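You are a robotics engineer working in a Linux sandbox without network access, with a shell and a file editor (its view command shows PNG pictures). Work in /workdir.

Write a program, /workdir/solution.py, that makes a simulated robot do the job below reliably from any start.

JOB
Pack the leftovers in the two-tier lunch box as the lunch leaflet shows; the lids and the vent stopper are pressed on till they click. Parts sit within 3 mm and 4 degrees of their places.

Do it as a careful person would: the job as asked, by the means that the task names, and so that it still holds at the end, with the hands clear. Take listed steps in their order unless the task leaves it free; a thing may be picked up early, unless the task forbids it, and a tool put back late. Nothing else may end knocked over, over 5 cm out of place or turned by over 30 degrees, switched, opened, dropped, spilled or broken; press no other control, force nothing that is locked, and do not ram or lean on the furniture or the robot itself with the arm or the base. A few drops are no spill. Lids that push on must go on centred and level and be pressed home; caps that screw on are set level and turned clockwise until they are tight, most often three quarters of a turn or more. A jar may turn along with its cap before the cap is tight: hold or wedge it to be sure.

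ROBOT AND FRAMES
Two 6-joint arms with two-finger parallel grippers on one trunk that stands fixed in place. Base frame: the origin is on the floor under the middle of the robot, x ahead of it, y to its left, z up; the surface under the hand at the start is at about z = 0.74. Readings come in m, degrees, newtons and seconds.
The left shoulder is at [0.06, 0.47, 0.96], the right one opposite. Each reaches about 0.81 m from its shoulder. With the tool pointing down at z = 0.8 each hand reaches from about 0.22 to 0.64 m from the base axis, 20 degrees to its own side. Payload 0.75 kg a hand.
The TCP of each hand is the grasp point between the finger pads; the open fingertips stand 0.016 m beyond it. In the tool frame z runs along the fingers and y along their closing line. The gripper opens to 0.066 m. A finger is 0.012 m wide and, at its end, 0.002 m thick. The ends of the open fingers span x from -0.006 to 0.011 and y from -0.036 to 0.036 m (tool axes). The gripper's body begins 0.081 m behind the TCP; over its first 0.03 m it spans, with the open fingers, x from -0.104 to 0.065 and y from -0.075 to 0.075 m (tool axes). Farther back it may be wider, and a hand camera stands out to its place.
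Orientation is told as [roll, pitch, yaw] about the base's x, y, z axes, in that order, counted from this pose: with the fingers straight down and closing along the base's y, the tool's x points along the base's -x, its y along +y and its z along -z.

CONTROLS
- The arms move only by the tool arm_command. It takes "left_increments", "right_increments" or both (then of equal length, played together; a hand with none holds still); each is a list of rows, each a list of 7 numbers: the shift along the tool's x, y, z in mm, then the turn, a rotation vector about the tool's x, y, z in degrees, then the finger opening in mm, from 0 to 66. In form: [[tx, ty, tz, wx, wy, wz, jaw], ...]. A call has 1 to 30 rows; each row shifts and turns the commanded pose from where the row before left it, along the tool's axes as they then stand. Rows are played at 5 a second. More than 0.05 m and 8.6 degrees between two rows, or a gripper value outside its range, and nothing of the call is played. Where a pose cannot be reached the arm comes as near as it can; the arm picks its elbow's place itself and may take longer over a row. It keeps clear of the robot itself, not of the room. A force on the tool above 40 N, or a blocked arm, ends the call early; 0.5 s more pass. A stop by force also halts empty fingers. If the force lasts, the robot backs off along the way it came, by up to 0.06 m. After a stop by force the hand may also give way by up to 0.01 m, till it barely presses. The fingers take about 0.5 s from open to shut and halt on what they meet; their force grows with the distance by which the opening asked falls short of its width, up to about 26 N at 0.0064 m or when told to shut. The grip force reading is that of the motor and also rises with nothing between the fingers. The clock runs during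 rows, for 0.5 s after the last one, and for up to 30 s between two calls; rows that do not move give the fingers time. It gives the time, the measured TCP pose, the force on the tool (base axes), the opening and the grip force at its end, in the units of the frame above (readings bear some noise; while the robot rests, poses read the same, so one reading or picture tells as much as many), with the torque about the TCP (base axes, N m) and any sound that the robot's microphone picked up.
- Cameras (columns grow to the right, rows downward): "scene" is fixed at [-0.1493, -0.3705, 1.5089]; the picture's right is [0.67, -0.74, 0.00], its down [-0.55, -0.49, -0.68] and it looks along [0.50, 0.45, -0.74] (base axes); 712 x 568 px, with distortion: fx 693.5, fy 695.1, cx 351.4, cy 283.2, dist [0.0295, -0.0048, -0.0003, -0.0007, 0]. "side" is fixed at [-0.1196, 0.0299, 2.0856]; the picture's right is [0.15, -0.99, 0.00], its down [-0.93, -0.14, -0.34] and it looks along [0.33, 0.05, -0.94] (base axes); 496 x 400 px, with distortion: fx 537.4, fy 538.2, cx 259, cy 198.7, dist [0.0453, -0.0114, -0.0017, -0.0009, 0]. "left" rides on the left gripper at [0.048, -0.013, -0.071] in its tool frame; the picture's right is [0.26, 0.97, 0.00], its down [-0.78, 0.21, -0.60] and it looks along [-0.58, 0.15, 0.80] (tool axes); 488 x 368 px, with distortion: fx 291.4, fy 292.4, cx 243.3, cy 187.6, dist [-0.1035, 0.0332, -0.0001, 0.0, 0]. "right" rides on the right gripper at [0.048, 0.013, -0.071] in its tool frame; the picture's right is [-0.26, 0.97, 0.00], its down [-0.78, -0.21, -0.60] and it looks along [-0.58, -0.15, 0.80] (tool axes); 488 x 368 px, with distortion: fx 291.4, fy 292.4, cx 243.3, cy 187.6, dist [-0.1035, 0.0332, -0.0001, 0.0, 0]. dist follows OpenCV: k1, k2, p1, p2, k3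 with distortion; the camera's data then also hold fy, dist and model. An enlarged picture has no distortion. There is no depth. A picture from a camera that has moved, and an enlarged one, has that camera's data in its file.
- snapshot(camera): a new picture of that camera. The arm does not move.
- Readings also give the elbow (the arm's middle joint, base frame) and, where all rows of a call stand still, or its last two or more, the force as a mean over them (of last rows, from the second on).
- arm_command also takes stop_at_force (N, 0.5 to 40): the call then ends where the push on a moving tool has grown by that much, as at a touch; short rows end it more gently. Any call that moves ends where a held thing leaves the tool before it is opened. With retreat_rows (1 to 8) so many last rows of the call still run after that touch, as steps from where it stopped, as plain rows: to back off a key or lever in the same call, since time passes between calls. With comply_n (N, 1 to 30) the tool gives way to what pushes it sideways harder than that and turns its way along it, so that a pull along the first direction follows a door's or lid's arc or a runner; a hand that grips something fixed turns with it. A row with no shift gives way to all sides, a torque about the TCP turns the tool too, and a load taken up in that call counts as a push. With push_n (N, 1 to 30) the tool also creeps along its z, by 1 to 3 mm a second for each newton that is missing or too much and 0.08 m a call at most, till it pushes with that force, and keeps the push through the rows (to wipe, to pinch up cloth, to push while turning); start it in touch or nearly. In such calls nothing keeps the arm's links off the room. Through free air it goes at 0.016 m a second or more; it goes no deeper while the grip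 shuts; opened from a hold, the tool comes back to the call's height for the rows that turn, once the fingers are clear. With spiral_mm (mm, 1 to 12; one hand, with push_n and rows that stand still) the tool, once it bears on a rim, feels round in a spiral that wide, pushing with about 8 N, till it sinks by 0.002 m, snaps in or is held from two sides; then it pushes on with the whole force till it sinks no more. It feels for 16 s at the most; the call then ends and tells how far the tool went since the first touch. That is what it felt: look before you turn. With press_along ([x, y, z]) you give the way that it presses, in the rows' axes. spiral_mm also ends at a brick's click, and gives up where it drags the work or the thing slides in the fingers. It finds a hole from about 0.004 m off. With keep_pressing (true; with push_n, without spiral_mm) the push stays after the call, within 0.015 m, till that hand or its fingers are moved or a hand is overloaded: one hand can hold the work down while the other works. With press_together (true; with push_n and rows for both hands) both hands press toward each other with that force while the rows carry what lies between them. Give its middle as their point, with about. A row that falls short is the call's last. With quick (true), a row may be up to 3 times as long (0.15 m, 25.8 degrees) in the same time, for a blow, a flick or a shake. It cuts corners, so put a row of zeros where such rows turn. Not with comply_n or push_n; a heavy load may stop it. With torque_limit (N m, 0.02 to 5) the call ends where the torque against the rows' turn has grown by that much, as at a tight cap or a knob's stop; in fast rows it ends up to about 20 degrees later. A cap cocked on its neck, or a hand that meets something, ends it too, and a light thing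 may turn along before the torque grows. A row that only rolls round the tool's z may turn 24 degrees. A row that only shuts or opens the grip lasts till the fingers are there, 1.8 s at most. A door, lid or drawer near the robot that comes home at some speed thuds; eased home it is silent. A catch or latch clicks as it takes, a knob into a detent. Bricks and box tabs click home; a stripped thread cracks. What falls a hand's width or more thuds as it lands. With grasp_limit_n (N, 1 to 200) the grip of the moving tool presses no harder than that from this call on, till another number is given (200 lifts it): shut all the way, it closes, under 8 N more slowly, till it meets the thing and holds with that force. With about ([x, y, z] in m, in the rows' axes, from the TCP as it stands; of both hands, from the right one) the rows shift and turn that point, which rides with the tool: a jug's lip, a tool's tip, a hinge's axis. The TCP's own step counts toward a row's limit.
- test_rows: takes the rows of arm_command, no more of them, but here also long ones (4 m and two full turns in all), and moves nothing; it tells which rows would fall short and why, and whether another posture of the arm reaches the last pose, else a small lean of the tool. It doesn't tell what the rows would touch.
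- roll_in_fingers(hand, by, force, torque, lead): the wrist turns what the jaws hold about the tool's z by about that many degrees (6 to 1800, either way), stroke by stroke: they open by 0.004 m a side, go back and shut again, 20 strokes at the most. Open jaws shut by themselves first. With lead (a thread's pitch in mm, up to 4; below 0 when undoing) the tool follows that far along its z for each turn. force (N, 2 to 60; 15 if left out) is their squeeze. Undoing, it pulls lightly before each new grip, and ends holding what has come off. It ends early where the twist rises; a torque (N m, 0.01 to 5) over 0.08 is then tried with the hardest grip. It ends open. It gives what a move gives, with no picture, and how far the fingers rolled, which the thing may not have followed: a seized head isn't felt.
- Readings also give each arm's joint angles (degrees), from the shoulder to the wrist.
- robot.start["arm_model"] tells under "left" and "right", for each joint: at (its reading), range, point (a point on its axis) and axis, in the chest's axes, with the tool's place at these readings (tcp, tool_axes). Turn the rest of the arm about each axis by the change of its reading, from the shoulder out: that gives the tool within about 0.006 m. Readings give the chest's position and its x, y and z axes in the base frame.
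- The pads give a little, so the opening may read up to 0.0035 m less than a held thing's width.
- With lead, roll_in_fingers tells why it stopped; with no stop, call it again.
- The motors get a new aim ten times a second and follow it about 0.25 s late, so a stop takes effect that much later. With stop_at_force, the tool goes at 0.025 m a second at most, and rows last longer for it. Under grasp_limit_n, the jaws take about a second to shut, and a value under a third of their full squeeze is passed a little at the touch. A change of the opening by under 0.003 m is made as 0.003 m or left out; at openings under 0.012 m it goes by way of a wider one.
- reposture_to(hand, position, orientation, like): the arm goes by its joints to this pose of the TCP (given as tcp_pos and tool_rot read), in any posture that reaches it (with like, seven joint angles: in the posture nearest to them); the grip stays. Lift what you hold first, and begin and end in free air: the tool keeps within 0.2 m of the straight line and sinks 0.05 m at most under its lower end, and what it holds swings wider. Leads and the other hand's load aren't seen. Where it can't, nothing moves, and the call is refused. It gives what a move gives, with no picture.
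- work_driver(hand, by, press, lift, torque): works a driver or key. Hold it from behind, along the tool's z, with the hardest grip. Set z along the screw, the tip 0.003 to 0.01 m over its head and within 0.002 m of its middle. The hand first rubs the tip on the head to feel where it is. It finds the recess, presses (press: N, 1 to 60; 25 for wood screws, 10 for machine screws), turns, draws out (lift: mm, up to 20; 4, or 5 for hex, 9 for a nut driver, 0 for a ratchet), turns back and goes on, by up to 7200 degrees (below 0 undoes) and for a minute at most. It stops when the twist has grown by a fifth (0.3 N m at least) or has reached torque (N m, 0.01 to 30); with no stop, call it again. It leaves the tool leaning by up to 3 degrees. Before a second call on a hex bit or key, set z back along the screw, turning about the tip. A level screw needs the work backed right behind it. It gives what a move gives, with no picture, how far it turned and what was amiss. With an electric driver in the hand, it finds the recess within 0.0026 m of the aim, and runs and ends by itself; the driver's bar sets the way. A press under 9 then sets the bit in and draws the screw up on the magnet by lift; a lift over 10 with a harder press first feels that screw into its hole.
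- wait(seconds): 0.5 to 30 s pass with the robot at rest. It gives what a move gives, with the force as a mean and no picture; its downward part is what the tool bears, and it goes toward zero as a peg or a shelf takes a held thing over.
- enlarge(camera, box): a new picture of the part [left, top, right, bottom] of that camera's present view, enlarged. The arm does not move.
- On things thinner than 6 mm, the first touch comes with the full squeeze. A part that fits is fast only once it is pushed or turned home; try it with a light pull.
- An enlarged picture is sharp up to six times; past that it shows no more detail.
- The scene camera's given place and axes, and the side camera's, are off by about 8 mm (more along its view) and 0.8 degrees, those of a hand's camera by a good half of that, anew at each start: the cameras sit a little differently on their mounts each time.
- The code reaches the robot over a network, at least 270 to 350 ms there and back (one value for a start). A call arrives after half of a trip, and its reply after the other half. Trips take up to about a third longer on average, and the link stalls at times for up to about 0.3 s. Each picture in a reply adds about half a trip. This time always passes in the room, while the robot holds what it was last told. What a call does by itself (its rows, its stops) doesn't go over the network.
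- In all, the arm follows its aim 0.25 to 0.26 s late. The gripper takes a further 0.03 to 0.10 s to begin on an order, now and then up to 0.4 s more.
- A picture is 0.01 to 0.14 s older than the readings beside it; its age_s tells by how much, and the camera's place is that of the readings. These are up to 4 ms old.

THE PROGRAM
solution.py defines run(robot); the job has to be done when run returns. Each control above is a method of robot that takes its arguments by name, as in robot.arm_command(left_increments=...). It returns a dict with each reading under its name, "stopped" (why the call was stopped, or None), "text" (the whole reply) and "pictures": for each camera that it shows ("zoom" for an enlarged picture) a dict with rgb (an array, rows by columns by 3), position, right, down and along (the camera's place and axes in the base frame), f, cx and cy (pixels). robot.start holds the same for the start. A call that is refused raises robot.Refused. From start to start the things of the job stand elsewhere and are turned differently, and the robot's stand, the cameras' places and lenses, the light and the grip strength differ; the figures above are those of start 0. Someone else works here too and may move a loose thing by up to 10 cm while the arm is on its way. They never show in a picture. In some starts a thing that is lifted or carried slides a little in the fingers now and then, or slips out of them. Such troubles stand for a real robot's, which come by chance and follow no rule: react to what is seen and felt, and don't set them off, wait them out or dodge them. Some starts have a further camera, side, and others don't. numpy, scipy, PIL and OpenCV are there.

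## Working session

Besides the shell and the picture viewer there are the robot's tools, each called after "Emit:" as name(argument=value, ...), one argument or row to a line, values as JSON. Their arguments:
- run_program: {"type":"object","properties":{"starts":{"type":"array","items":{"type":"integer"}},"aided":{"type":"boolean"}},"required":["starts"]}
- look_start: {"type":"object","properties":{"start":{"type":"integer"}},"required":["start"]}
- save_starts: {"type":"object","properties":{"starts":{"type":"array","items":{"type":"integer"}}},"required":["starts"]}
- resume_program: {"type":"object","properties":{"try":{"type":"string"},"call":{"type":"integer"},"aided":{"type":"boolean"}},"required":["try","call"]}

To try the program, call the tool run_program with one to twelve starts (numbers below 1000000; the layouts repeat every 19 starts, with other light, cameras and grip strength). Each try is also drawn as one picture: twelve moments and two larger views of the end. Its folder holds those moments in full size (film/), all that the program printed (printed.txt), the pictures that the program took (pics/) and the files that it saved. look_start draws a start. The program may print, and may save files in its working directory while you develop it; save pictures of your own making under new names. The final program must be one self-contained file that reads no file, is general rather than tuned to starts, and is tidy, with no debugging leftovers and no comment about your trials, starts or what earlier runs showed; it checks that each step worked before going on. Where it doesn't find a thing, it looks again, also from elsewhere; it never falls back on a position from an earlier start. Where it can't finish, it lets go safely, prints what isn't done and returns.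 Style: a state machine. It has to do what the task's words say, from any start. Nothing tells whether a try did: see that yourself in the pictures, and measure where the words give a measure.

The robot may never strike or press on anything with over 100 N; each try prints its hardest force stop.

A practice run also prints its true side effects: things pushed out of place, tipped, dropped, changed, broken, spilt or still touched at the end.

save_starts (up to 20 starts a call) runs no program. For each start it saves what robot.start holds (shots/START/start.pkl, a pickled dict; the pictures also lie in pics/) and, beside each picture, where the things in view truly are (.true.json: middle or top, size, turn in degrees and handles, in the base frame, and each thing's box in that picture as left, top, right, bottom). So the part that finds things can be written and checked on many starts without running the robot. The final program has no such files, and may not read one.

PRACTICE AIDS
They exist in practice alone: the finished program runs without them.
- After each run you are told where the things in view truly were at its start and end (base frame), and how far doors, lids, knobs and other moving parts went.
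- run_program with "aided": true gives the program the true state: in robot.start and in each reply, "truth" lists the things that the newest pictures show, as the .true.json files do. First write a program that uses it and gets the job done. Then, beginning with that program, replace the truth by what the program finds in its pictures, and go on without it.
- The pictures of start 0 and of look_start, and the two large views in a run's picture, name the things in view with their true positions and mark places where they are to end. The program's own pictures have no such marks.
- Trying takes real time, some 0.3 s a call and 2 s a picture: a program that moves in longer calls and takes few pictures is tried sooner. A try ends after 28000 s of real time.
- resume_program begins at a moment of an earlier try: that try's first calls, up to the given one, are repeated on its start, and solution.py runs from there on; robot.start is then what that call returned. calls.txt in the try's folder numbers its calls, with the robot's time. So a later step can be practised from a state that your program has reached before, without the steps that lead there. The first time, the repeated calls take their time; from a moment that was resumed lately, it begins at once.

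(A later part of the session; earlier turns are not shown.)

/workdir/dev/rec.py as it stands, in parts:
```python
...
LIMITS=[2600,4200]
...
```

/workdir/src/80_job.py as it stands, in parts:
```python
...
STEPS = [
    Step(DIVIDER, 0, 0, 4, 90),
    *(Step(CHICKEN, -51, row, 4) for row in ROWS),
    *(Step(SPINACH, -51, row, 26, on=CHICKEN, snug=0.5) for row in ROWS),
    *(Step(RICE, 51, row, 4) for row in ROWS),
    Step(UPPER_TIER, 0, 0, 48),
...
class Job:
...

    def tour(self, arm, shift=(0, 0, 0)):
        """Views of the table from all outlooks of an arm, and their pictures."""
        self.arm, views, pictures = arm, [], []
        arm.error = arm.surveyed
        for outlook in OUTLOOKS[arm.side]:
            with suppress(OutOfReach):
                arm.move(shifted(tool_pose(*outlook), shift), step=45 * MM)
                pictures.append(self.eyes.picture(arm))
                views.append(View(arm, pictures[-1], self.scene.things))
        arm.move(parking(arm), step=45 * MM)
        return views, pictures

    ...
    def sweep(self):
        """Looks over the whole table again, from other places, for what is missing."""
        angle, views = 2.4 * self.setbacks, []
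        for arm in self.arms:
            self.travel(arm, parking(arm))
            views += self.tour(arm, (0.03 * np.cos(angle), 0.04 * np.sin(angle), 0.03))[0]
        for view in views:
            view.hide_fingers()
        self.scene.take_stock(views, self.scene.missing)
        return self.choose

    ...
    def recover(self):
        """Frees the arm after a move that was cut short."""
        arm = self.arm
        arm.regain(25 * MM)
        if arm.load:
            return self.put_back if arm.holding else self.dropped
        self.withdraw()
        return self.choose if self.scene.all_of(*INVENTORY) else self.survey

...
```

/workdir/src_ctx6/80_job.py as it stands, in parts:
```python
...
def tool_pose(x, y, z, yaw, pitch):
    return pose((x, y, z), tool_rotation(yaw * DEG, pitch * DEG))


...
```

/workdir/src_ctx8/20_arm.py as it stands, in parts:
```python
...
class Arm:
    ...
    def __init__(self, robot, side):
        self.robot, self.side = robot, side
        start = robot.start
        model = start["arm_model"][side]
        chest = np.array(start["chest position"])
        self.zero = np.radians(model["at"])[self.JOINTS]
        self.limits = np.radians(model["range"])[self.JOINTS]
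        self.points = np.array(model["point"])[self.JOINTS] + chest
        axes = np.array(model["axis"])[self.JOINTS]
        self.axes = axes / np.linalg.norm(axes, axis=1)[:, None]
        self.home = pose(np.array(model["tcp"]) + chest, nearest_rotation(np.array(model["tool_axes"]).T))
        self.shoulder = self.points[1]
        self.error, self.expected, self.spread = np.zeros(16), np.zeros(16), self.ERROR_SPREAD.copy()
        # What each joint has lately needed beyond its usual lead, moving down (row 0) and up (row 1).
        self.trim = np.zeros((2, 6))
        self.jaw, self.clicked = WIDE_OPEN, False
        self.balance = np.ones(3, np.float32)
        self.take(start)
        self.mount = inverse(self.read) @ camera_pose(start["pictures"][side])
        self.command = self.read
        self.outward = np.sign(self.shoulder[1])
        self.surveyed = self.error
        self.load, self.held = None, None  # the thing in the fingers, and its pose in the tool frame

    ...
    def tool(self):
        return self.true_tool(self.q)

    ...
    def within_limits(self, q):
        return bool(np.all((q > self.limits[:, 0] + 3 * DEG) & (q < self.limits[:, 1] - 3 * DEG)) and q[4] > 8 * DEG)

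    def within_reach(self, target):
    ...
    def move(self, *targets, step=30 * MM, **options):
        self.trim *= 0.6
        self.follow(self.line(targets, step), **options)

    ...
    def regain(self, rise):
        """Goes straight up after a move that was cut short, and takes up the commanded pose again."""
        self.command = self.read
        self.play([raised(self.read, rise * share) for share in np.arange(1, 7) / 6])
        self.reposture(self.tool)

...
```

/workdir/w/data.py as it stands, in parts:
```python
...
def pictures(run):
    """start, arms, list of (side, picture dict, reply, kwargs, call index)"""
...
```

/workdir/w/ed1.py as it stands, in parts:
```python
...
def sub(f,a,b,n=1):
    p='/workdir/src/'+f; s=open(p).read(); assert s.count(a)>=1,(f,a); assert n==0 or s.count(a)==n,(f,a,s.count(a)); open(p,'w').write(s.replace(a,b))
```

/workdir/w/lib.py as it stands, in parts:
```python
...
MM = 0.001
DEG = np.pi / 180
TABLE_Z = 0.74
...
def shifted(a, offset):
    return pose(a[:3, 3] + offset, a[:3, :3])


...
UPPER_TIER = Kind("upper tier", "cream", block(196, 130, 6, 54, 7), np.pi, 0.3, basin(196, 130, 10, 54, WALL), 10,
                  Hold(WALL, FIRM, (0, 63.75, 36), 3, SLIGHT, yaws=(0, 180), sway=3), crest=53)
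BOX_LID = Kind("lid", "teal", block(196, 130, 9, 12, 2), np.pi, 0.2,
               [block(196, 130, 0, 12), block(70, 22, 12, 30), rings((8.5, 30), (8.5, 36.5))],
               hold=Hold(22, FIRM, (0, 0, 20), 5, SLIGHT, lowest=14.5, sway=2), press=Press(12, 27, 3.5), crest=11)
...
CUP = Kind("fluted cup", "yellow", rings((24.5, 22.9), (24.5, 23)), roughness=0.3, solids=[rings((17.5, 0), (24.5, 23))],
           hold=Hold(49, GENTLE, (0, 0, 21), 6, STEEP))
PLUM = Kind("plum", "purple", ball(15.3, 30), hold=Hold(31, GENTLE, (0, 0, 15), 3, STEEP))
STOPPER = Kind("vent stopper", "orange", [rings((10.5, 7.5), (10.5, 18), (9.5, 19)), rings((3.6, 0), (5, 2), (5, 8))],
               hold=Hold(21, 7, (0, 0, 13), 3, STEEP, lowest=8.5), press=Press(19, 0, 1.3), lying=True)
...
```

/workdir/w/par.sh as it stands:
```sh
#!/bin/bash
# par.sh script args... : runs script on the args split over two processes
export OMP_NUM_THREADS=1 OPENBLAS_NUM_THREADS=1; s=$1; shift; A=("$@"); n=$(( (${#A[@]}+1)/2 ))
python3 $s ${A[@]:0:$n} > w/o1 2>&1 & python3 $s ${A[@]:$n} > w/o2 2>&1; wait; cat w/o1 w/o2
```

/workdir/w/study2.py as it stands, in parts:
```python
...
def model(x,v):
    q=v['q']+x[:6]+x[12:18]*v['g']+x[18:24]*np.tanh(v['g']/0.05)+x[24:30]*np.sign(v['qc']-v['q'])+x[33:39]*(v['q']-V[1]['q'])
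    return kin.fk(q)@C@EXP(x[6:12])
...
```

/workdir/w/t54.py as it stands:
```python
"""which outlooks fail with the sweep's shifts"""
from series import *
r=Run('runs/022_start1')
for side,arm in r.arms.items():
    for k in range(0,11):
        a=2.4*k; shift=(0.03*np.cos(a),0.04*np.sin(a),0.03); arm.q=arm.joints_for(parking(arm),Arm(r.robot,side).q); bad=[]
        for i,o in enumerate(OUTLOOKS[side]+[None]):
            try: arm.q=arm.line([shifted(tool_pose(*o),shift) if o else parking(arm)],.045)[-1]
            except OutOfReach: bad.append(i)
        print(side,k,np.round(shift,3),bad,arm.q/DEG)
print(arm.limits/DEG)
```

```bash
cd /workdir && cat > w/ed2.py <<'E'
from ed1 import sub
J='80_job.py'
sub(J,'''    def tour(self, arm, shift=(0, 0, 0)):
        """Views of the table from all outlooks of an arm, and their pictures."""''','''    def tour(self, arm, shift=(0, 0)):
        """Views of the table from all outlooks of an arm, shifted sideways, and their pictures."""''')
sub(J,"arm.move(shifted(tool_pose(*outlook), shift), step=45 * MM)","arm.move(shifted(tool_pose(*outlook), (*shift, 0)), step=45 * MM)")
sub(J,"(0.03 * np.cos(angle), 0.04 * np.sin(angle), 0.03))[0]","(0.02 * np.cos(angle) - 0.02, 0.04 * np.sin(angle)))[0]")
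sub(J,"        arm.regain(25 * MM)\n","        arm.regain(25 * MM if arm.tool[2, 3] < TABLE_Z + 0.22 else 0.0)\n")
sub('20_arm.py','''        return bool(np.all((q > self.limits[:, 0] + 3 * DEG) & (q < self.limits[:, 1] - 3 * DEG)) and q[4] > 8 * DEG)
''','''        """Whether joint readings keep off the ends of their ranges, or come no nearer to them than they are now."""
        low, high = (self.limits + np.multiply((3, -3), DEG)).T
        return bool(np.all((q > np.minimum(low, self.q - DEG)) & (q < np.maximum(high, self.q + DEG))))
''')
sub('20_arm.py','''        self.points = np.array(model["point"])''','''        self.limits[4, 0] = 5 * DEG  # the wrist is not to flip
        self.points = np.array(model["point"])''')
E
(cd w && python3 ed2.py) && cat > dev/x_plum.py <<'E'
LIMITS[:]=[1100,2700]
STEPS[:]=[s for s in STEPS if s.kind in (UPPER_TIER,CUP,PLUM,BOX_LID,STOPPER)]
E
sed -i 's/shift=(0.03\*np.cos(a),0.04\*np.sin(a),0.03)/shift=(0.02*np.cos(a)-.02,0.04*np.sin(a),0.0)/' w/t54.py
./build.sh dev/j.py dev/x_plum.py dev/a1.py && python3 w/t54.py | cut -c1-40 | grep -v "\[\]"; cat w/sim.py | head -70; cat w/t15.py
```

```text
[[-175.  175.]
 [-104.   70.]
 [   2.  178.]
 [-175.  175.]
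 [   5.  126.]
 [-175.  175.]]
from boot import *
import time, lib, traceback
class Fake:
    class Refused(Exception): pass
    def __init__(s,st): s.start=st; s.state=dict(st); s.cmd={}; s.n=0; s.rows=0; s.low=9
    def test_rows(s,**k): return {'text':'ok'}
    def reply(s,arm,cmd,jaw):
        q=arm.solve(cmd,arm.q)
        if q is None: q=arm.q; print('   unreachable',arm.side,cmd[:3,3],s.job.name)
        q=q-(arm.aim_for(q)-q); t=arm.chain(q)[0]; d=arm.side
        s.state.update({d+'_tcp_pos':t[:3,3].tolist(),d+'_tool_rot':angles_of(t[:3,:3]).tolist(),d+'_joint angles':np.insert(q/DEG,2,0).tolist(),d+'_finger_gap':max(jaw,arm.load.kind.hold.width if arm.load else 0),'stopped':None})
        return dict(s.state)
    def arm_command(s,**k):
        s.n+=1
        for arm in s.job.arms:
            rows=k.get(arm.side+'_increments')
            if rows:
                s.rows+=len(rows); assert len(rows)<=30
                for r in rows: assert norm(r[:3])<=50 and norm(r[3:6])<=8.6, r
                return s.reply(arm,arm.command,rows[-1][6]*MM)
def follow(arm,path,still=0,**k):
    job=arm.robot.job; T=np.array([arm.true_tool(q) for q in path])
    if job.name in('carry','preview','approach','check','press','search','finish') and len(path)>6:
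        r=job.planner.room(T[1:],arm.gap,load=arm.load_points).min()
        if r<.005: print('   close %.1f'%(r*1e3),job.name,job.step.kind.name if job.todo else '',arm.side)
    arm.q=path[-1]; arm.command=arm.chain(arm.aim_for(arm.q))[0]; arm.read=arm.chain(arm.q)[0]; arm.robot.n+=1; arm.robot.rows+=len(path)+3
Arm.follow=follow
def fingers(arm,opening,rows=2,**k): arm.jaw=opening; arm.gap=max(opening,arm.load.kind.hold.width if arm.load else 0); arm.robot.n+=1; arm.robot.rows+=rows
Arm.fingers=fingers
def push(arm,q,forces): arm.clicked=True; arm.robot.n+=3
Arm.push=push
Arm.regain=lambda arm,rise: None
def look(e,part=None): e.robot.n+=1; e.robot.looks+=1; e.views.append(None)
Eyes.look=look; Eyes.misses=lambda e,t: False
def locate(sc,kind,views,middle,radius,depth): return [(1.0,sc.lost)]
Scene.locate=locate
for run in sys.argv[1:]:
    st,arms,V,sc=load_scene(run); f=Fake(st); f.looks=0; job=f.job=Job(f); job.scene.things[:]=sc.things; job.scene.missing=[]
    for a in job.arms:
        a.error=a.surveyed=arms[a.side].error; a.q=a.joints_for(parking(a),a.q)
    state=job.choose; t0=time.time(); out=[]
    while state:
        job.name=state.__name__; job.scene.lost=th=job.thing
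        try: nxt=state()
        except OutOfReach as e:
            print('   OutOfReach',job.name,job.step.kind.name,[x.name for x in traceback.extract_tb(e.__traceback__)][1:]); nxt=job.setback(job.recover)
        if job.name=='plan':
            l=job.leg
            if l: out.append('%s%.0f/%.0f°%s'%(l.arm.side[0],l.cost,tilt_of(job.destination()@l.grip)/DEG,'' if l.last else '>'))
            else: out.append('NONE')
        if job.name=='tick_off': out.append(th.kind.name[:3]+' ')
        state=nxt
    print(run[5:],'%.0fs'%(time.time()-t0),'calls',f.n,'looks',f.looks,'rows',f.rows,''.join(out),flush=True)
import resource; print('maxrss MB',resource.getrusage(resource.RUSAGE_SELF).ru_maxrss//1024)
from boot import *
import time
def survey_views(run):
    st,arms,P=pictures(run); V=[]
    for s in ('right','left'):
        a=arms[s]; pp=[p for p in P if p[0]==s and p[3].get('box')==[0,0,488,368]][:len(OUTLOOKS[s])]
        a.balance=white_balance([p[1] for p in pp]); a.take(pp[-1][2]); ok=calibrate_mount(a,[p[1] for p in pp])
        if not ok: print('MOUNT FAILED',s)
        for _,j,rep,k,i in pp: a.take(rep); v=View(a,j); v.hide_fingers(); V.append(v)
    return st,arms,V
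if __name__=='__main__':
  for run in sys.argv[1:]:
    t0=time.time()
    st,arms,V=survey_views(run) if '013' not in run else views_of(run); rough_calibration(V); sc=Scene(); T=truth_things(st['truth'])
    for v in V: v.things=sc.things
    sc.take_stock(V,DISTINCT,0.3); sc.register(V,(20,12,8,4))
    sc.take_stock(V,INVENTORY); sc.register(V,(5,3,3))
    P=[(t,min([u for u in T if u.kind is t.kind],key=lambda u:norm((t.pose-u.pose)[:2,3]))) for t in sc.things if any(u.kind is t.kind for u in T)]
    P=[p for p in P if norm((p[0].pose-p[1].pose)[:2,3])<.03]
    a=np.array([p[0].pose[:2,3]@(1,1j) for p in P]); b=np.array([p[1].pose[:2,3]@(1,1j) for p in P])
    k=np.polyfit(a,b,1); res=np.abs(np.polyval(k,a)-b)*1e3
    print(run[5:],'%.0fs'%(time.time()-t0),[k.name for k in sc.missing],'scale %.4f abs %.1f'%(abs(k[0]),np.abs(a-b).max()*1e3),' '.join('%s%.1f'%(p[0].kind.name[:3],r) for p,r in zip(P,res) if r>1),len(P),
      '| q',' '.join('%s%.2f%s'%(t.kind.name[:3],q,'L'*int(tilt_of(t.pose)>1)) for t in sc.things[1:] for q in [fit(t,V,leeway(.01),(3,))[0]] if q<.72 or tilt_of(t.pose)>1),'| leaf',[(np.round(t.pose[:2,3],2).tolist(),round(yaw_of(t.pose)/DEG)) for t in sc.all_of(LEAFLET)])
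    pickle.dump(([(t.kind.name,t.pose) for t in sc.things],{s:a.error for s,a in arms.items()},[v.jitter for v in V]),open(run+'/scene.pkl','wb'))
```

```bash
cd /workdir && ls runs | head -100 | tr '\n' ' '; time w/par.sh w/sim.py runs/013_start{0,3,7,12}; 
```

```text
002_start3 003_start3 004_start0 005_start0 006_start0 007_start13 007_start5 008_start11 008_start18 008_start2 008_start4 008_start7 008_start9 009_start0 009_start5 010_start0 010_start5 011_start0 011_start5 012_start0 013_start0 013_start11 013_start12 013_start16 013_start18 013_start2 013_start3 013_start4 013_start7 013_start9 014_start0 014_start2 014_start3 015_start2 016_start7 017_start16 017_start7 018_start1 018_start13 018_start17 018_start18 019_start0 019_start10 019_start2 019_start5 019_start6 019_start8 020_start0 021_start0 021_start11 021_start12 021_start13 021_start16 021_start2 021_start3 021_start4 021_start7 021_start9 022_start1 022_start10 022_start12 022_start14 022_start15 022_start17 022_start18 022_start3 022_start6 022_start8 The lunch box is packed.
013_start0 53s calls 847 looks 207 rows 4411 l0/0°div r6/7°>l2/14°chi r6/7°>l2/17°chi l0/7°spi l2/21°spi r3/0°>l0/0°ric r3/0°>l0/0°ric l0/0°upp l0/0°div l2/10°sau r3/0°>l0/0°sau r3/0°>l0/0°pot clo r3/0°>l0/0°pot clo r4/10°>l0/0°flu r5/10°>l0/0°flu r3/0°>l0/0°plu r3/20°plu l0/0°lid r3/0°>l0/0°ven 
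The lunch box is packed.
013_start3 46s calls 864 looks 211 rows 4487 l0/0°div l3/14°chi r6/0°>l2/17°chi l1/7°spi l3/21°spi r3/0°>l0/0°ric r3/0°>l0/0°ric l0/0°upp l0/0°div r4/10°>l0/0°sau r3/0°>l0/0°sau r3/0°>l0/0°pot clo r3/0°>l0/0°pot clo r7/20°>l0/0°flu r11/36°>l0/0°flu r3/0°>l0/0°plu r3/0°>l0/0°plu l0/0°lid r3/0°>l0/0°ven 
maxrss MB 340
The lunch box is packed.
013_start7 34s calls 738 looks 187 rows 3569 l0/0°div l3/14°chi l4/20°chi l0/7°spi l0/7°spi l2/12°ric r3/0°>l0/0°ric l0/0°upp l0/0°div l0/0°sau l2/10°sau r3/0°>l0/0°pot clo r3/0°>l0/0°pot clo l4/10°flu l5/28°flu r4/10°>l0/0°plu r3/0°>l0/0°plu l0/0°lid r3/0°>l0/0°ven 
The lunch box is packed.
013_start12 26s calls 660 looks 167 rows 4029 l0/0°div r3/20°chi r6/0°>r3/14°chi r1/7°spi r1/7°spi r1/7°ric r2/20°ric l0/0°upp l0/0°div r0/0°sau r1/10°sau r0/0°pot clo r1/10°pot clo r1/10°flu r3/20°flu r1/10°plu r3/20°plu l1/10°lid r2/10°ven 
maxrss MB 298
real	1m39.713s
user	2m38.357s
sys	0m0.755s
```

Emit:
run_program(
  starts=[3,8,14,15,17,18,5,9,11,13],
  aided=true,
)

```text
start 3: the program ran to its end; ended at 2464 s after 1281 calls; force stops 0; side effects: none; picture: runs/023_start3/film.png
truly, at the start (base frame, m): lower lunch box tier middle [0.403, 0.14, 0.767], turned -91.0 degrees; upper lunch box tier middle [0.476, 0.37, 0.771], turned -90.0 degrees; divider middle [0.32, 0.513, 0.762], turned -90.0 degrees; leftover chicken piece middle [0.283, -0.055, 0.755], turned -95.0 degrees; leftover spinach clump middle [0.356, -0.038, 0.752], turned -90.0 degrees; rice ball middle [0.356, -0.172, 0.76], turned -90.0 degrees; sauce pot middle [0.425, -0.022, 0.757], turned 29.0 degrees; fluted cup middle [0.6, -0.112, 0.751], turned 106.0 degrees; small plum middle [0.513, -0.184, 0.759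], turned -90.0 degrees; divider middle [0.462, 0.529, 0.762], turned -100.0 degrees; leftover chicken piece middle [0.283, -0.16, 0.755], turned -85.0 degrees; leftover spinach clump middle [0.376, -0.089, 0.752], turned -164.0 degrees; rice ball middle [0.356, -0.242, 0.76], turned -10.0 degrees; sauce pot middle [0.434, -0.106, 0.757], turned -90.0 degrees; fluted cup middle [0.689, -0.168, 0.751], turned 35.0 degrees; small plum middle [0.522, -0.268, 0.759], turned 86.0 degrees
truly, at the end (base frame, m): lower lunch box tier middle [0.404, 0.14, 0.767], turned -90.0 degrees; upper lunch box tier middle [0.404, 0.141, 0.815], turned -90.0 degrees; divider middle [0.404, 0.14, 0.762], turned -90.0 degrees; leftover chicken piece middle [0.435, 0.192, 0.755], turned -90.0 degrees; leftover spinach clump middle [0.435, 0.192, 0.774], turned -30.0 degrees; rice ball middle [0.434, 0.09, 0.76], turned 36.0 degrees; sauce pot middle [0.435, 0.192, 0.811], turned 55.0 degrees; fluted cup middle [0.436, 0.088, 0.809], turned -56.0 degrees; small plum middle [0.435, 0.089, 0.817], turned -50.0 degrees; divider middle [0.404, 0.141, 0.816], turned -90.0 degrees; leftover chicken piece middle [0.373, 0.191, 0.755], turned -92.0 degrees; leftover spinach clump middle [0.372, 0.192, 0.774], turned 93.0 degrees; rice ball middle [0.372, 0.09, 0.76], turned 124.0 degrees; sauce pot middle [0.374, 0.192, 0.811], turned -69.0 degrees; fluted cup middle [0.374, 0.091, 0.809], turned -121.0 degrees; small plum middle [0.374, 0.089, 0.817], turned 117.0 degrees
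The lunch box is packed.

start 8: the program ran to its end; ended at 3221 s after 1639 calls; force stops 0; side effects: none; picture: runs/023_start8/film.png
truly, at the start (base frame, m): lower lunch box tier middle [0.375, 0.119, 0.767], turned -93.0 degrees; upper lunch box tier middle [0.476, 0.37, 0.771], turned -90.0 degrees; divider middle [0.32, 0.513, 0.762], turned -90.0 degrees; leftover chicken piece middle [0.269, -0.063, 0.755], turned -94.0 degrees; leftover spinach clump middle [0.366, -0.045, 0.752], turned -87.0 degrees; rice ball middle [0.344, -0.179, 0.76], turned -89.0 degrees; sauce pot middle [0.42, -0.044, 0.757], turned -89.0 degrees; fluted cup middle [0.634, -0.207, 0.751], turned 85.0 degrees; small plum middle [0.501, -0.189, 0.759], turned -89.0 degrees; divider middle [0.476, 0.513, 0.762], turned -90.0 degrees; leftover chicken piece middle [0.271, -0.168, 0.755], turned -84.0 degrees; leftover spinach clump middle [0.343, -0.113, 0.752], turned -9.0 degrees; rice ball middle [0.345, -0.249, 0.76], turned -9.0 degrees; sauce pot middle [0.421, -0.112, 0.757], turned -89.0 degrees; fluted cup middle [0.493, -0.05, 0.755], turned -65.0 degrees; small plum middle [0.502, -0.251, 0.759], turned -89.0 degrees
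truly, at the end (base frame, m): lower lunch box tier middle [0.377, 0.116, 0.767], turned -93.0 degrees; upper lunch box tier middle [0.376, 0.115, 0.815], turned -93.0 degrees; divider middle [0.377, 0.116, 0.762], turned -92.0 degrees; leftover chicken piece middle [0.409, 0.164, 0.755], turned -92.0 degrees; leftover spinach clump middle [0.409, 0.163, 0.774], turned -62.0 degrees; rice ball middle [0.406, 0.064, 0.76], turned 61.0 degrees; sauce pot middle [0.41, 0.166, 0.811], turned -19.0 degrees; small plum middle [0.404, 0.065, 0.817], turned -66.0 degrees; divider middle [0.376, 0.116, 0.816], turned -93.0 degrees; leftover chicken piece middle [0.349, 0.168, 0.755], turned -92.0 degrees; leftover spinach clump middle [0.348, 0.168, 0.774], turned -59.0 degrees; rice ball middle [0.344, 0.067, 0.76], turned 121.0 degrees; sauce pot middle [0.347, 0.169, 0.811], turned -102.0 degrees; fluted cup middle [0.405, 0.065, 0.809], turned 97.0 degrees; small plum middle [0.342, 0.067, 0.817], turned -23.0 degrees; lunch box lid middle [0.376, 0.115, 0.854], turned -93.0 degrees
Perhaps out of place: fluted cup, fluted cup

start 14: the program ran to its end; ended at 1983 s after 1014 calls; force stops 0; side effects: none; picture: runs/023_start14/film.png
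truly, at the start (base frame, m): lower lunch box tier middle [0.363, -0.001, 0.767], turned 174.0 degrees; upper lunch box tier middle [0.426, 0.27, 0.771], turned -90.0 degrees; divider middle [0.27, 0.413, 0.762], turned -90.0 degrees; leftover chicken piece middle [0.233, -0.155, 0.755], turned -95.0 degrees; leftover spinach clump middle [0.333, -0.142, 0.752], turned 95.0 degrees; rice ball middle [0.294, -0.261, 0.76], turned -2.0 degrees; sauce pot middle [0.394, -0.138, 0.757], turned -100.0 degrees; fluted cup middle [0.463, -0.14, 0.755], turned -90.0 degrees; small plum middle [0.441, -0.291, 0.759], turned 51.0 degrees; divider middle [0.426, 0.413, 0.762], turned -90.0 degrees; leftover chicken piece middle [0.233, -0.26, 0.755], turned -85.0 degrees; leftover spinach clump middle [0.306, -0.206, 0.752], turned -10.0 degrees; rice ball middle [0.311, -0.331, 0.76], turned 156.0 degrees; sauce pot middle [0.384, -0.206, 0.757], turned -90.0 degrees; fluted cup middle [0.567, -0.289, 0.751], turned 38.0 degrees; small plum middle [0.439, -0.344, 0.759], turned 11.0 degrees
truly, at the end (base frame, m): lower lunch box tier middle [0.361, -0.003, 0.767], turned 175.0 degrees; upper lunch box tier middle [0.36, -0.004, 0.815], turned -5.0 degrees; divider middle [0.36, -0.005, 0.816], turned 174.0 degrees; leftover chicken piece middle [0.314, 0.033, 0.755], turned -7.0 degrees; leftover spinach clump middle [0.315, 0.033, 0.774], turned 41.0 degrees; rice ball middle [0.414, 0.022, 0.76], turned 66.0 degrees; sauce pot middle [0.314, 0.031, 0.811], turned -81.0 degrees; fluted cup middle [0.416, 0.024, 0.809], turned -82.0 degrees; small plum middle [0.415, 0.022, 0.817], turned 72.0 degrees; divider middle [0.361, -0.003, 0.762], turned 174.0 degrees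; leftover chicken piece middle [0.309, -0.029, 0.755], turned -6.0 degrees; leftover spinach clump middle [0.309, -0.03, 0.774], turned -75.0 degrees; rice ball middle [0.409, -0.041, 0.76], turned -168.0 degrees; sauce pot middle [0.307, -0.031, 0.811], turned -36.0 degrees; fluted cup middle [0.409, -0.04, 0.809], turned 94.0 degrees; small plum middle [0.409, -0.039, 0.817], turned 127.0 degrees
The lunch box is packed.

start 15: the program ran to its end; ended at 2201 s after 1130 calls; force stops 0; side effects: none; picture: runs/023_start15/film.png
truly, at the start (base frame, m): lower lunch box tier middle [0.323, 0.037, 0.767], turned -86.0 degrees; upper lunch box tier middle [0.426, 0.27, 0.771], turned -90.0 degrees; divider middle [0.27, 0.413, 0.762], turned -90.0 degrees; leftover chicken piece middle [0.233, -0.155, 0.755], turned -95.0 degrees; leftover spinach clump middle [0.306, -0.138, 0.752], turned -90.0 degrees; rice ball middle [0.306, -0.272, 0.76], turned -90.0 degrees; sauce pot middle [0.384, -0.138, 0.757], turned -90.0 degrees; fluted cup middle [0.463, -0.14, 0.755], turned -90.0 degrees; small plum middle [0.463, -0.284, 0.759], turned -90.0 degrees; divider middle [0.426, 0.413, 0.762], turned -90.0 degrees; leftover chicken piece middle [0.233, -0.26, 0.755], turned -85.0 degrees; leftover spinach clump middle [0.322, -0.19, 0.752], turned -38.0 degrees; rice ball middle [0.319, -0.359, 0.76], turned 59.0 degrees; sauce pot middle [0.384, -0.206, 0.757], turned -90.0 degrees; fluted cup middle [0.463, -0.214, 0.755], turned -90.0 degrees; small plum middle [0.463, -0.346, 0.759], turned -90.0 degrees
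truly, at the end (base frame, m): lower lunch box tier middle [0.323, 0.039, 0.767], turned -85.0 degrees; upper lunch box tier middle [0.322, 0.039, 0.815], turned -85.0 degrees; divider middle [0.323, 0.039, 0.762], turned -86.0 degrees; leftover chicken piece middle [0.349, 0.094, 0.755], turned -85.0 degrees; leftover spinach clump middle [0.35, 0.094, 0.774], turned -78.0 degrees; rice ball middle [0.36, -0.01, 0.76], turned -131.0 degrees; sauce pot middle [0.348, 0.093, 0.811], turned -102.0 degrees; fluted cup middle [0.358, -0.009, 0.809], turned -139.0 degrees; small plum middle [0.358, -0.012, 0.817], turned 24.0 degrees; divider middle [0.322, 0.039, 0.816], turned -85.0 degrees; leftover chicken piece middle [0.287, 0.088, 0.755], turned -87.0 degrees; leftover spinach clump middle [0.287, 0.087, 0.774], turned -29.0 degrees; rice ball middle [0.298, -0.013, 0.76], turned 74.0 degrees; sauce pot middle [0.287, 0.086, 0.811], turned 64.0 degrees; fluted cup middle [0.296, -0.014, 0.809], turned -140.0 degrees; small plum middle [0.295, -0.015, 0.817], turned -48.0 degrees
The lunch box is packed.

start 17: the program ran to its end; ended at 2087 s after 1163 calls; force stops 0; side effects: none; picture: runs/023_start17/film.png
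truly, at the start (base frame, m): lower lunch box tier middle [0.391, 0.123, 0.767], turned 84.0 degrees; upper lunch box tier middle [0.426, 0.37, 0.771], turned -90.0 degrees; divider middle [0.288, 0.501, 0.762], turned -85.0 degrees; leftover chicken piece middle [0.233, -0.055, 0.755], turned -95.0 degrees; leftover spinach clump middle [0.32, -0.035, 0.752], turned -3.0 degrees; rice ball middle [0.306, -0.172, 0.76], turned -90.0 degrees; sauce pot middle [0.384, -0.038, 0.757], turned -90.0 degrees; fluted cup middle [0.463, -0.04, 0.755], turned -90.0 degrees; small plum middle [0.463, -0.184, 0.759], turned -90.0 degrees; divider middle [0.426, 0.513, 0.762], turned -90.0 degrees; leftover chicken piece middle [0.233, -0.16, 0.755], turned -85.0 degrees; leftover spinach clump middle [0.306, -0.106, 0.752], turned -10.0 degrees; rice ball middle [0.306, -0.242, 0.76], turned -10.0 degrees; sauce pot middle [0.384, -0.106, 0.757], turned -90.0 degrees; fluted cup middle [0.554, -0.136, 0.751], turned -48.0 degrees; small plum middle [0.463, -0.246, 0.759], turned -90.0 degrees
truly, at the end (base frame, m): lower lunch box tier middle [0.388, 0.124, 0.767], turned 85.0 degrees; upper lunch box tier middle [0.387, 0.123, 0.815], turned -95.0 degrees; divider middle [0.388, 0.123, 0.816], turned -96.0 degrees; leftover chicken piece middle [0.424, 0.17, 0.755], turned -95.0 degrees; leftover spinach clump middle [0.424, 0.171, 0.774], turned -46.0 degrees; rice ball middle [0.413, 0.07, 0.76], turned -48.0 degrees; sauce pot middle [0.422, 0.17, 0.811], turned -63.0 degrees; fluted cup middle [0.462, -0.038, 0.755], turned -91.0 degrees; small plum middle [0.461, -0.182, 0.759], turned -91.0 degrees; divider middle [0.387, 0.123, 0.762], turned -95.0 degrees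; leftover chicken piece middle [0.36, 0.176, 0.755], turned -96.0 degrees; leftover spinach clump middle [0.361, 0.177, 0.774], turned -149.0 degrees; rice ball middle [0.351, 0.075, 0.76], turned 52.0 degrees; sauce pot middle [0.361, 0.175, 0.811], turned -44.0 degrees; fluted cup middle [0.554, -0.136, 0.751], turned -48.0 degrees; small plum middle [0.46, -0.244, 0.759], turned -91.0 degrees
Not done: pot lid, closed pot, pot lid, closed pot, fluted cup, fluted cup, plum, plum, lid, vent stopper

start 18: the program ran to its end; ended at 1824 s after 915 calls; force stops 0; side effects: none; picture: runs/023_start18/film.png
truly, at the start (base frame, m): lower lunch box tier middle [0.329, 0.049, 0.767], turned 5.0 degrees; upper lunch box tier middle [0.476, 0.27, 0.771], turned -90.0 degrees; divider middle [0.32, 0.413, 0.762], turned -90.0 degrees; leftover chicken piece middle [0.273, -0.149, 0.755], turned -97.0 degrees; leftover spinach clump middle [0.347, -0.135, 0.752], turned -92.0 degrees; rice ball middle [0.343, -0.269, 0.76], turned -92.0 degrees; sauce pot middle [0.424, -0.115, 0.757], turned -68.0 degrees; fluted cup middle [0.499, -0.197, 0.755], turned 23.0 degrees; small plum middle [0.499, -0.285, 0.759], turned -92.0 degrees; divider middle [0.476, 0.413, 0.762], turned -90.0 degrees; leftover chicken piece middle [0.27, -0.254, 0.755], turned -87.0 degrees; leftover spinach clump middle [0.33, -0.207, 0.752], turned 75.0 degrees; rice ball middle [0.341, -0.338, 0.76], turned -12.0 degrees; sauce pot middle [0.423, -0.205, 0.757], turned -92.0 degrees; fluted cup middle [0.611, -0.311, 0.751], turned -142.0 degrees; small plum middle [0.497, -0.347, 0.759], turned -92.0 degrees
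truly, at the end (base frame, m): lower lunch box tier middle [0.329, 0.048, 0.767], turned 5.0 degrees; upper lunch box tier middle [0.329, 0.047, 0.815], turned 5.0 degrees; divider middle [0.329, 0.047, 0.762], turned -176.0 degrees; leftover chicken piece middle [0.283, 0.012, 0.755], turned 4.0 degrees; leftover spinach clump middle [0.282, 0.013, 0.774], turned -106.0 degrees; rice ball middle [0.383, 0.021, 0.76], turned -43.0 degrees; sauce pot middle [0.281, 0.012, 0.811], turned -18.0 degrees; fluted cup middle [0.382, 0.021, 0.809], turned 67.0 degrees; small plum middle [0.382, 0.02, 0.817], turned -70.0 degrees; divider middle [0.328, 0.047, 0.816], turned -175.0 degrees; leftover chicken piece middle [0.276, 0.074, 0.755], turned 4.0 degrees; leftover spinach clump middle [0.276, 0.074, 0.774], turned -3.0 degrees; rice ball middle [0.378, 0.083, 0.76], turned 14.0 degrees; sauce pot middle [0.277, 0.074, 0.811], turned -57.0 degrees; fluted cup middle [0.376, 0.082, 0.809], turned -121.0 degrees; small plum middle [0.376, 0.083, 0.817], turned -48.0 degrees
The lunch box is packed.

start 5: the program ran to its end; ended at 2542 s after 1724 calls; force stops 0; side effects: none; picture: runs/023_start5/film.png
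truly, at the start (base frame, m): lower lunch box tier middle [0.397, 0.121, 0.767], turned -88.0 degrees; upper lunch box tier middle [0.426, 0.37, 0.771], turned -90.0 degrees; divider middle [0.27, 0.513, 0.762], turned -90.0 degrees; leftover chicken piece middle [0.233, -0.055, 0.755], turned -95.0 degrees; leftover spinach clump middle [0.306, -0.038, 0.752], turned -90.0 degrees; rice ball middle [0.306, -0.172, 0.76], turned -90.0 degrees; sauce pot middle [0.384, -0.038, 0.757], turned -90.0 degrees; fluted cup middle [0.551, -0.162, 0.751], turned 101.0 degrees; small plum middle [0.463, -0.184, 0.759], turned -90.0 degrees; divider middle [0.426, 0.513, 0.762], turned -90.0 degrees; leftover chicken piece middle [0.233, -0.16, 0.755], turned -85.0 degrees; leftover spinach clump middle [0.324, -0.091, 0.752], turned -70.0 degrees; rice ball middle [0.289, -0.249, 0.76], turned 131.0 degrees; sauce pot middle [0.451, -0.026, 0.757], turned 40.0 degrees; fluted cup middle [0.463, -0.114, 0.755], turned -90.0 degrees; small plum middle [0.463, -0.246, 0.759], turned -90.0 degrees
truly, at the end (base frame, m): lower lunch box tier middle [0.398, 0.119, 0.767], turned -90.0 degrees; upper lunch box tier middle [0.397, 0.12, 0.815], turned -90.0 degrees; divider middle [0.398, 0.119, 0.816], turned -90.0 degrees; leftover chicken piece middle [0.427, 0.171, 0.755], turned -90.0 degrees; leftover spinach clump middle [0.428, 0.169, 0.774], turned -69.0 degrees; rice ball middle [0.428, 0.068, 0.76], turned -125.0 degrees; sauce pot middle [0.365, 0.171, 0.811], turned -77.0 degrees; fluted cup middle [0.551, -0.162, 0.751], turned 101.0 degrees; small plum middle [0.463, -0.184, 0.759], turned -90.0 degrees; divider middle [0.398, 0.119, 0.762], turned -90.0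 degrees; leftover spinach clump middle [0.366, 0.169, 0.774], turned 159.0 degrees; rice ball middle [0.366, 0.069, 0.76], turned 125.0 degrees; sauce pot middle [0.427, 0.17, 0.811], turned 44.0 degrees; fluted cup middle [0.463, -0.114, 0.755], turned -90.0 degrees; small plum middle [0.463, -0.246, 0.759], turned -90.0 degrees; lunch box lid middle [0.27, 0.37, 0.762], turned -90.0 degrees
Not done: pot lid, closed pot, pot lid, closed pot, fluted cup, fluted cup, plum, plum, lid, vent stopper
Perhaps out of place: chicken piece

start 9: the program ran to its end; ended at 2631 s after 1407 calls; force stops 0; side effects: none; picture: runs/023_start9/film.png
truly, at the start (base frame, m): lower lunch box tier middle [0.385, 0.106, 0.767], turned -178.0 degrees; upper lunch box tier middle [0.426, 0.32, 0.771], turned -90.0 degrees; divider middle [0.27, 0.463, 0.762], turned -90.0 degrees; leftover chicken piece middle [0.227, -0.098, 0.755], turned -99.0 degrees; leftover spinach clump middle [0.301, -0.086, 0.752], turned -94.0 degrees; rice ball middle [0.291, -0.22, 0.76], turned -94.0 degrees; sauce pot middle [0.372, -0.073, 0.757], turned 157.0 degrees; fluted cup middle [0.451, -0.186, 0.755], turned -112.0 degrees; small plum middle [0.446, -0.244, 0.759], turned -94.0 degrees; divider middle [0.426, 0.463, 0.762], turned -90.0 degrees; leftover chicken piece middle [0.219, -0.202, 0.755], turned -89.0 degrees; leftover spinach clump middle [0.319, -0.149, 0.752], turned -162.0 degrees; rice ball middle [0.285, -0.29, 0.76], turned -14.0 degrees; sauce pot middle [0.373, -0.16, 0.757], turned -94.0 degrees; fluted cup middle [0.562, -0.223, 0.751], turned 48.0 degrees; small plum middle [0.441, -0.306, 0.759], turned -94.0 degrees
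truly, at the end (base frame, m): lower lunch box tier middle [0.336, 0.07, 0.767], turned -178.0 degrees; upper lunch box tier middle [0.336, 0.071, 0.815], turned 2.0 degrees; divider middle [0.336, 0.071, 0.816], turned -178.0 degrees; leftover chicken piece middle [0.287, 0.035, 0.755], turned 2.0 degrees; leftover spinach clump middle [0.289, 0.034, 0.774], turned -29.0 degrees; rice ball middle [0.39, 0.042, 0.76], turned -59.0 degrees; sauce pot middle [0.288, 0.038, 0.811], turned -145.0 degrees; fluted cup middle [0.39, 0.041, 0.809], turned -73.0 degrees; small plum middle [0.391, 0.042, 0.817], turned -55.0 degrees; divider middle [0.336, 0.071, 0.762], turned -178.0 degrees; leftover chicken piece middle [0.285, 0.097, 0.755], turned 4.0 degrees; leftover spinach clump middle [0.284, 0.095, 0.774], turned -161.0 degrees; rice ball middle [0.387, 0.104, 0.76], turned 37.0 degrees; sauce pot middle [0.283, 0.099, 0.811], turned -41.0 degrees; fluted cup middle [0.386, 0.104, 0.809], turned -178.0 degrees; small plum middle [0.386, 0.102, 0.817], turned -141.0 degrees
The lunch box is packed.

start 11: the program ran to its end; ended at 2466 s after 1209 calls; force stops 0; side effects: none; picture: runs/023_start11/film.png
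truly, at the start (base frame, m): lower lunch box tier middle [0.473, 0.085, 0.767], turned -96.0 degrees; upper lunch box tier middle [0.526, 0.32, 0.771], turned -90.0 degrees; divider middle [0.37, 0.463, 0.762], turned -90.0 degrees; leftover chicken piece middle [0.333, -0.105, 0.755], turned -95.0 degrees; leftover spinach clump middle [0.406, -0.088, 0.752], turned -90.0 degrees; rice ball middle [0.406, -0.222, 0.76], turned -90.0 degrees; sauce pot middle [0.462, -0.081, 0.757], turned -33.0 degrees; fluted cup middle [0.637, -0.203, 0.751], turned 77.0 degrees; small plum middle [0.563, -0.234, 0.759], turned -90.0 degrees; divider middle [0.526, 0.463, 0.762], turned -90.0 degrees; leftover chicken piece middle [0.333, -0.21, 0.755], turned -85.0 degrees; leftover spinach clump middle [0.406, -0.156, 0.752], turned -10.0 degrees; rice ball middle [0.406, -0.292, 0.76], turned -10.0 degrees; sauce pot middle [0.484, -0.156, 0.757], turned -90.0 degrees; fluted cup middle [0.563, -0.164, 0.755], turned -90.0 degrees; small plum middle [0.569, -0.318, 0.759], turned -134.0 degrees
truly, at the end (base frame, m): lower lunch box tier middle [0.471, 0.085, 0.767], turned -96.0 degrees; upper lunch box tier middle [0.47, 0.085, 0.815], turned -96.0 degrees; divider middle [0.47, 0.085, 0.816], turned -96.0 degrees; leftover chicken piece middle [0.506, 0.132, 0.755], turned -98.0 degrees; leftover spinach clump middle [0.506, 0.131, 0.774], turned -68.0 degrees; rice ball middle [0.496, 0.031, 0.76], turned -34.0 degrees; sauce pot middle [0.505, 0.132, 0.811], turned -39.0 degrees; fluted cup middle [0.435, 0.036, 0.809], turned 156.0 degrees; small plum middle [0.494, 0.031, 0.817], turned -68.0 degrees; divider middle [0.47, 0.085, 0.762], turned -96.0 degrees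; leftover chicken piece middle [0.444, 0.139, 0.755], turned -97.0 degrees; leftover spinach clump middle [0.446, 0.138, 0.774], turned -107.0 degrees; rice ball middle [0.435, 0.038, 0.76], turned 39.0 degrees; sauce pot middle [0.444, 0.138, 0.811], turned -8.0 degrees; fluted cup middle [0.497, 0.031, 0.809], turned -35.0 degrees; small plum middle [0.436, 0.036, 0.817], turned -73.0 degrees
The lunch box is packed.

start 13: the program ran to its end; ended at 2440 s after 1352 calls; force stops 0; side effects: none; picture: runs/023_start13/film.png
truly, at the start (base frame, m): lower lunch box tier middle [0.362, 0.131, 0.767], turned 89.0 degrees; upper lunch box tier middle [0.426, 0.37, 0.771], turned -90.0 degrees; divider middle [0.27, 0.513, 0.762], turned -90.0 degrees; leftover chicken piece middle [0.233, -0.055, 0.755], turned -95.0 degrees; leftover spinach clump middle [0.306, -0.038, 0.752], turned -90.0 degrees; rice ball middle [0.306, -0.172, 0.76], turned -90.0 degrees; sauce pot middle [0.384, -0.038, 0.757], turned -90.0 degrees; fluted cup middle [0.463, -0.04, 0.755], turned -90.0 degrees; small plum middle [0.463, -0.184, 0.759], turned -90.0 degrees; divider middle [0.426, 0.513, 0.762], turned -90.0 degrees; leftover chicken piece middle [0.233, -0.16, 0.755], turned -85.0 degrees; leftover spinach clump middle [0.299, -0.117, 0.752], turned 5.0 degrees; rice ball middle [0.306, -0.242, 0.76], turned -10.0 degrees; sauce pot middle [0.384, -0.106, 0.757], turned -90.0 degrees; fluted cup middle [0.571, -0.104, 0.751], turned 145.0 degrees; small plum middle [0.463, -0.246, 0.759], turned -90.0 degrees
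truly, at the end (base frame, m): lower lunch box tier middle [0.359, 0.132, 0.767], turned 89.0 degrees; upper lunch box tier middle [0.358, 0.133, 0.815], turned -91.0 degrees; divider middle [0.358, 0.133, 0.816], turned -91.0 degrees; leftover chicken piece middle [0.391, 0.182, 0.755], turned -91.0 degrees; leftover spinach clump middle [0.389, 0.183, 0.774], turned -132.0 degrees; rice ball middle [0.389, 0.08, 0.76], turned 17.0 degrees; sauce pot middle [0.39, 0.183, 0.811], turned -112.0 degrees; fluted cup middle [0.39, 0.08, 0.809], turned 31.0 degrees; small plum middle [0.387, 0.082, 0.817], turned -1.0 degrees; divider middle [0.358, 0.133, 0.762], turned -91.0 degrees; leftover chicken piece middle [0.329, 0.184, 0.755], turned -90.0 degrees; leftover spinach clump middle [0.329, 0.183, 0.774], turned -56.0 degrees; rice ball middle [0.327, 0.083, 0.76], turned 107.0 degrees; sauce pot middle [0.328, 0.184, 0.811], turned -136.0 degrees; fluted cup middle [0.327, 0.082, 0.809], turned -101.0 degrees; lunch box lid middle [0.358, 0.133, 0.854], turned -91.0 degrees
The lunch box is packed.
```

```bash
cd /workdir; ls runs/023_start3; cat runs/023_start3/printed.txt | tail -5; python3 w/fin.py runs/023_*; for s in 3 8 14 15 17 18 5 9 11 13; do echo "== $s: $(for k in OFF AUDIT JAM SETBACK MISSES EXC STOPPED; do echo -n "$k $(grep -c " $k " runs/023_start$s/dev.txt) "; done)"; grep -E "RESULT" runs/023_start$s/dev.txt | awk '{n=$2; for(i=1;i<=NF;i++) if($i=="corr") printf "%s:%s/%s ", substr(n,1,4), $(i+1), $(i+3)} END{print ""}'; done
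```

```text
calls.txt
dev.txt
film
film.png
log.pkl
ov
pics
printed.txt
saves.pkl
series.pkl
solution.py
The lunch box is packed.
023_start11 div:1.0 chi:1.3/-2 chi:1.5 spi:1.9 spi:1.1 ric:0.5 ric:0.5 upp:1.0 div2:0.0 sau:1.3 sau:1.1 flu:1.5 flu:1.9 plu:1.5 plu:2.6
023_start13 div:1.4 chi:0.5 chi:0.5 spi:2.0 spi:0.5 ric:0.5 ric:1.5 upp:1.4 div2:0.0 sau:0.5 sau:0.5 flu:2.4 flu:1.0 plu:1.2 plu:0.6
023_start14 div:0.0 chi:1.3/-2 chi:1.6 spi:2.2 spi:1.6 ric:1.5 ric:2.7 upp:1.4 div2:1.0 sau:2.1 sau:0.8 flu*2.9 flu:1.1 plu:1.6 plu:1.0
023_start15 div:0.0 chi:1.6 chi:1.1/-2 spi:1.6 spi:0.7 ric:1.9 ric:2.1 upp:1.0 div2:0.0 sau:0.7 sau:1.2 flu:0.7 flu:0.7 plu*3.0 plu:0.7
023_start17 div:1.4 chi:2.2 chi:2.2 spi:1.3 spi:0.8 ric:1.5 ric:1.9 upp:1.4 div2:1.0 sau:1.2 sau:1.6
023_start18 div:1.0 chi:2.2 chi:0.7 spi:1.2 spi:0.7 ric:0.7 ric:1.0 upp:1.0 div2:1.0 sau:0.3 sau:1.6 flu:0.7 flu:1.2 plu:0.8 plu:1.3
023_start3 div:0.0 chi:1.0 chi:0.0/-2 spi:1.0 spi:1.4 ric:1.4 ric:1.4 upp:1.0 div2:0.0 sau:0.0 sau:1.0 flu:2.2 flu:1.4 plu:1.0 plu:1.4
023_start5 div:0.0 chi:2.2 chi:1.0 spi:1.4 spi:1.4 ric:1.0 ric:1.4 upp:1.4 div2:1.4 sau:1.4 sau:1.0
023_start8 div:0.0 chi:2.1 chi:0.6 spi*2.8 spi:0.9 ric:0.9 ric:0.7 upp:1.4 div2:1.0 sau:1.7 sau:1.6 flu:2.6 flu*4.5 plu:2.6 plu:1.4
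023_start9 div:1.0 chi:2.4 chi:2.4/2 spi*4.3 spi*4.2 ric:2.3 ric:1.7 upp:1.0 div2:0.0 sau:1.9 sau:1.5 flu:2.1 flu:0.3 plu*3.0 plu:1.8
== 3: OFF 4 AUDIT 0 JAM 0 SETBACK 2 MISSES 2 EXC 0 STOPPED 0 
divi:0/0 chic:0/0 chic:1/0 spin:0/0 spin:1/0 rice:0/0 rice:0/0 uppe:0/0 divi:0/0 sauc:0/1 sauc:2/1 pot:0/0 clos:0/0 pot:0/0 clos:0/0 flut:0/0 flut:0/0 plum:0/0 plum:0/0 lid:0/0 vent:0/0 
== 8: OFF 20 AUDIT 2 JAM 0 SETBACK 3 MISSES 3 EXC 0 STOPPED 0 
divi:0/0 chic:0/0 chic:0/0 spin:0/0 spin:0/0 rice:0/0 rice:1/0 uppe:0/0 divi:0/0 sauc:0/1 sauc:4/2 pot:0/0 clos:1/0 pot:0/0 clos:0/0 flut:0/0 flut:2/0 plum:0/0 plum:0/0 flut:7/0 flut:7/0 lid:0/0 vent:0/0 
== 14: OFF 5 AUDIT 1 JAM 0 SETBACK 1 MISSES 1 EXC 0 STOPPED 0 
divi:0/0 chic:0/0 chic:0/0 spin:0/0 spin:0/0 rice:0/0 rice:1/0 uppe:0/0 divi:0/0 sauc:0/0 sauc:0/0 pot:0/0 clos:0/0 pot:0/0 clos:1/0 flut:1/1 flut:0/0 plum:0/0 flut:2/0 plum:0/0 lid:0/0 vent:0/0 
== 15: OFF 8 AUDIT 0 JAM 0 SETBACK 1 MISSES 2 EXC 0 STOPPED 0 
divi:0/0 chic:1/0 chic:1/1 spin:0/0 spin:0/0 rice:0/0 rice:2/0 uppe:0/0 divi:0/0 sauc:1/0 sauc:1/0 pot:0/0 clos:0/0 pot:0/0 clos:0/0 flut:0/0 flut:2/0 plum:0/0 plum:0/0 lid:0/0 vent:0/0 
== 17: OFF 4 AUDIT 0 JAM 1 SETBACK 11 MISSES 2 EXC 0 STOPPED 0 
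divi:0/0 chic:0/0 chic:1/0 spin:1/0 spin:2/0 rice:0/0 rice:0/0 uppe:0/0 divi:0/0 sauc:0/0 sauc:0/0 
== 18: OFF 3 AUDIT 0 JAM 0 SETBACK 0 MISSES 0 EXC 0 STOPPED 0 
divi:0/0 chic:0/0 chic:1/0 spin:0/0 spin:1/0 rice:0/0 rice:0/0 uppe:0/0 divi:0/0 sauc:0/0 sauc:0/0 pot:0/0 clos:1/0 pot:0/0 clos:0/0 flut:0/0 flut:0/0 plum:0/0 plum:0/0 lid:0/0 vent:0/0 
== 5: OFF 12 AUDIT 1 JAM 0 SETBACK 16 MISSES 2 EXC 2 STOPPED 2 
divi:0/0 chic:7/0 chic:4/0 chic:0/0 spin:0/0 spin:0/0 rice:0/5 rice:1/0 uppe:0/0 divi:0/0 sauc:1/0 sauc:0/0 
== 9: OFF 7 AUDIT 0 JAM 0 SETBACK 5 MISSES 1 EXC 0 STOPPED 0 
divi:0/1 chic:1/0 chic:0/0 spin:0/0 spin:0/0 rice:1/0 rice:1/1 uppe:0/1 divi:0/1 sauc:0/0 sauc:0/0 pot:0/0 clos:4/0 pot:0/0 clos:0/0 flut:0/0 flut:0/0 plum:0/0 plum:0/1 lid:1/0 vent:0/0 
== 11: OFF 5 AUDIT 0 JAM 0 SETBACK 1 MISSES 2 EXC 0 STOPPED 0 
divi:0/0 chic:1/0 chic:1/1 spin:0/0 spin:0/0 rice:0/0 rice:0/0 uppe:0/0 divi:0/0 sauc:1/0 sauc:0/0 pot:0/0 clos:1/0 pot:0/0 clos:0/0 flut:0/0 flut:1/0 plum:0/0 plum:0/0 lid:1/0 vent:0/0 
== 13: OFF 6 AUDIT 0 JAM 1 SETBACK 1 MISSES 2 EXC 0 STOPPED 0 
divi:0/0 chic:0/0 chic:0/0 spin:1/0 spin:1/0 rice:0/0 rice:0/0 uppe:0/0 divi:0/0 sauc:0/0 sauc:4/1 pot:0/0 clos:0/0 pot:0/0 clos:0/0 flut:0/0 flut:0/0 plum:0/0 plum:0/0 lid:0/0 vent:0/0 
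```

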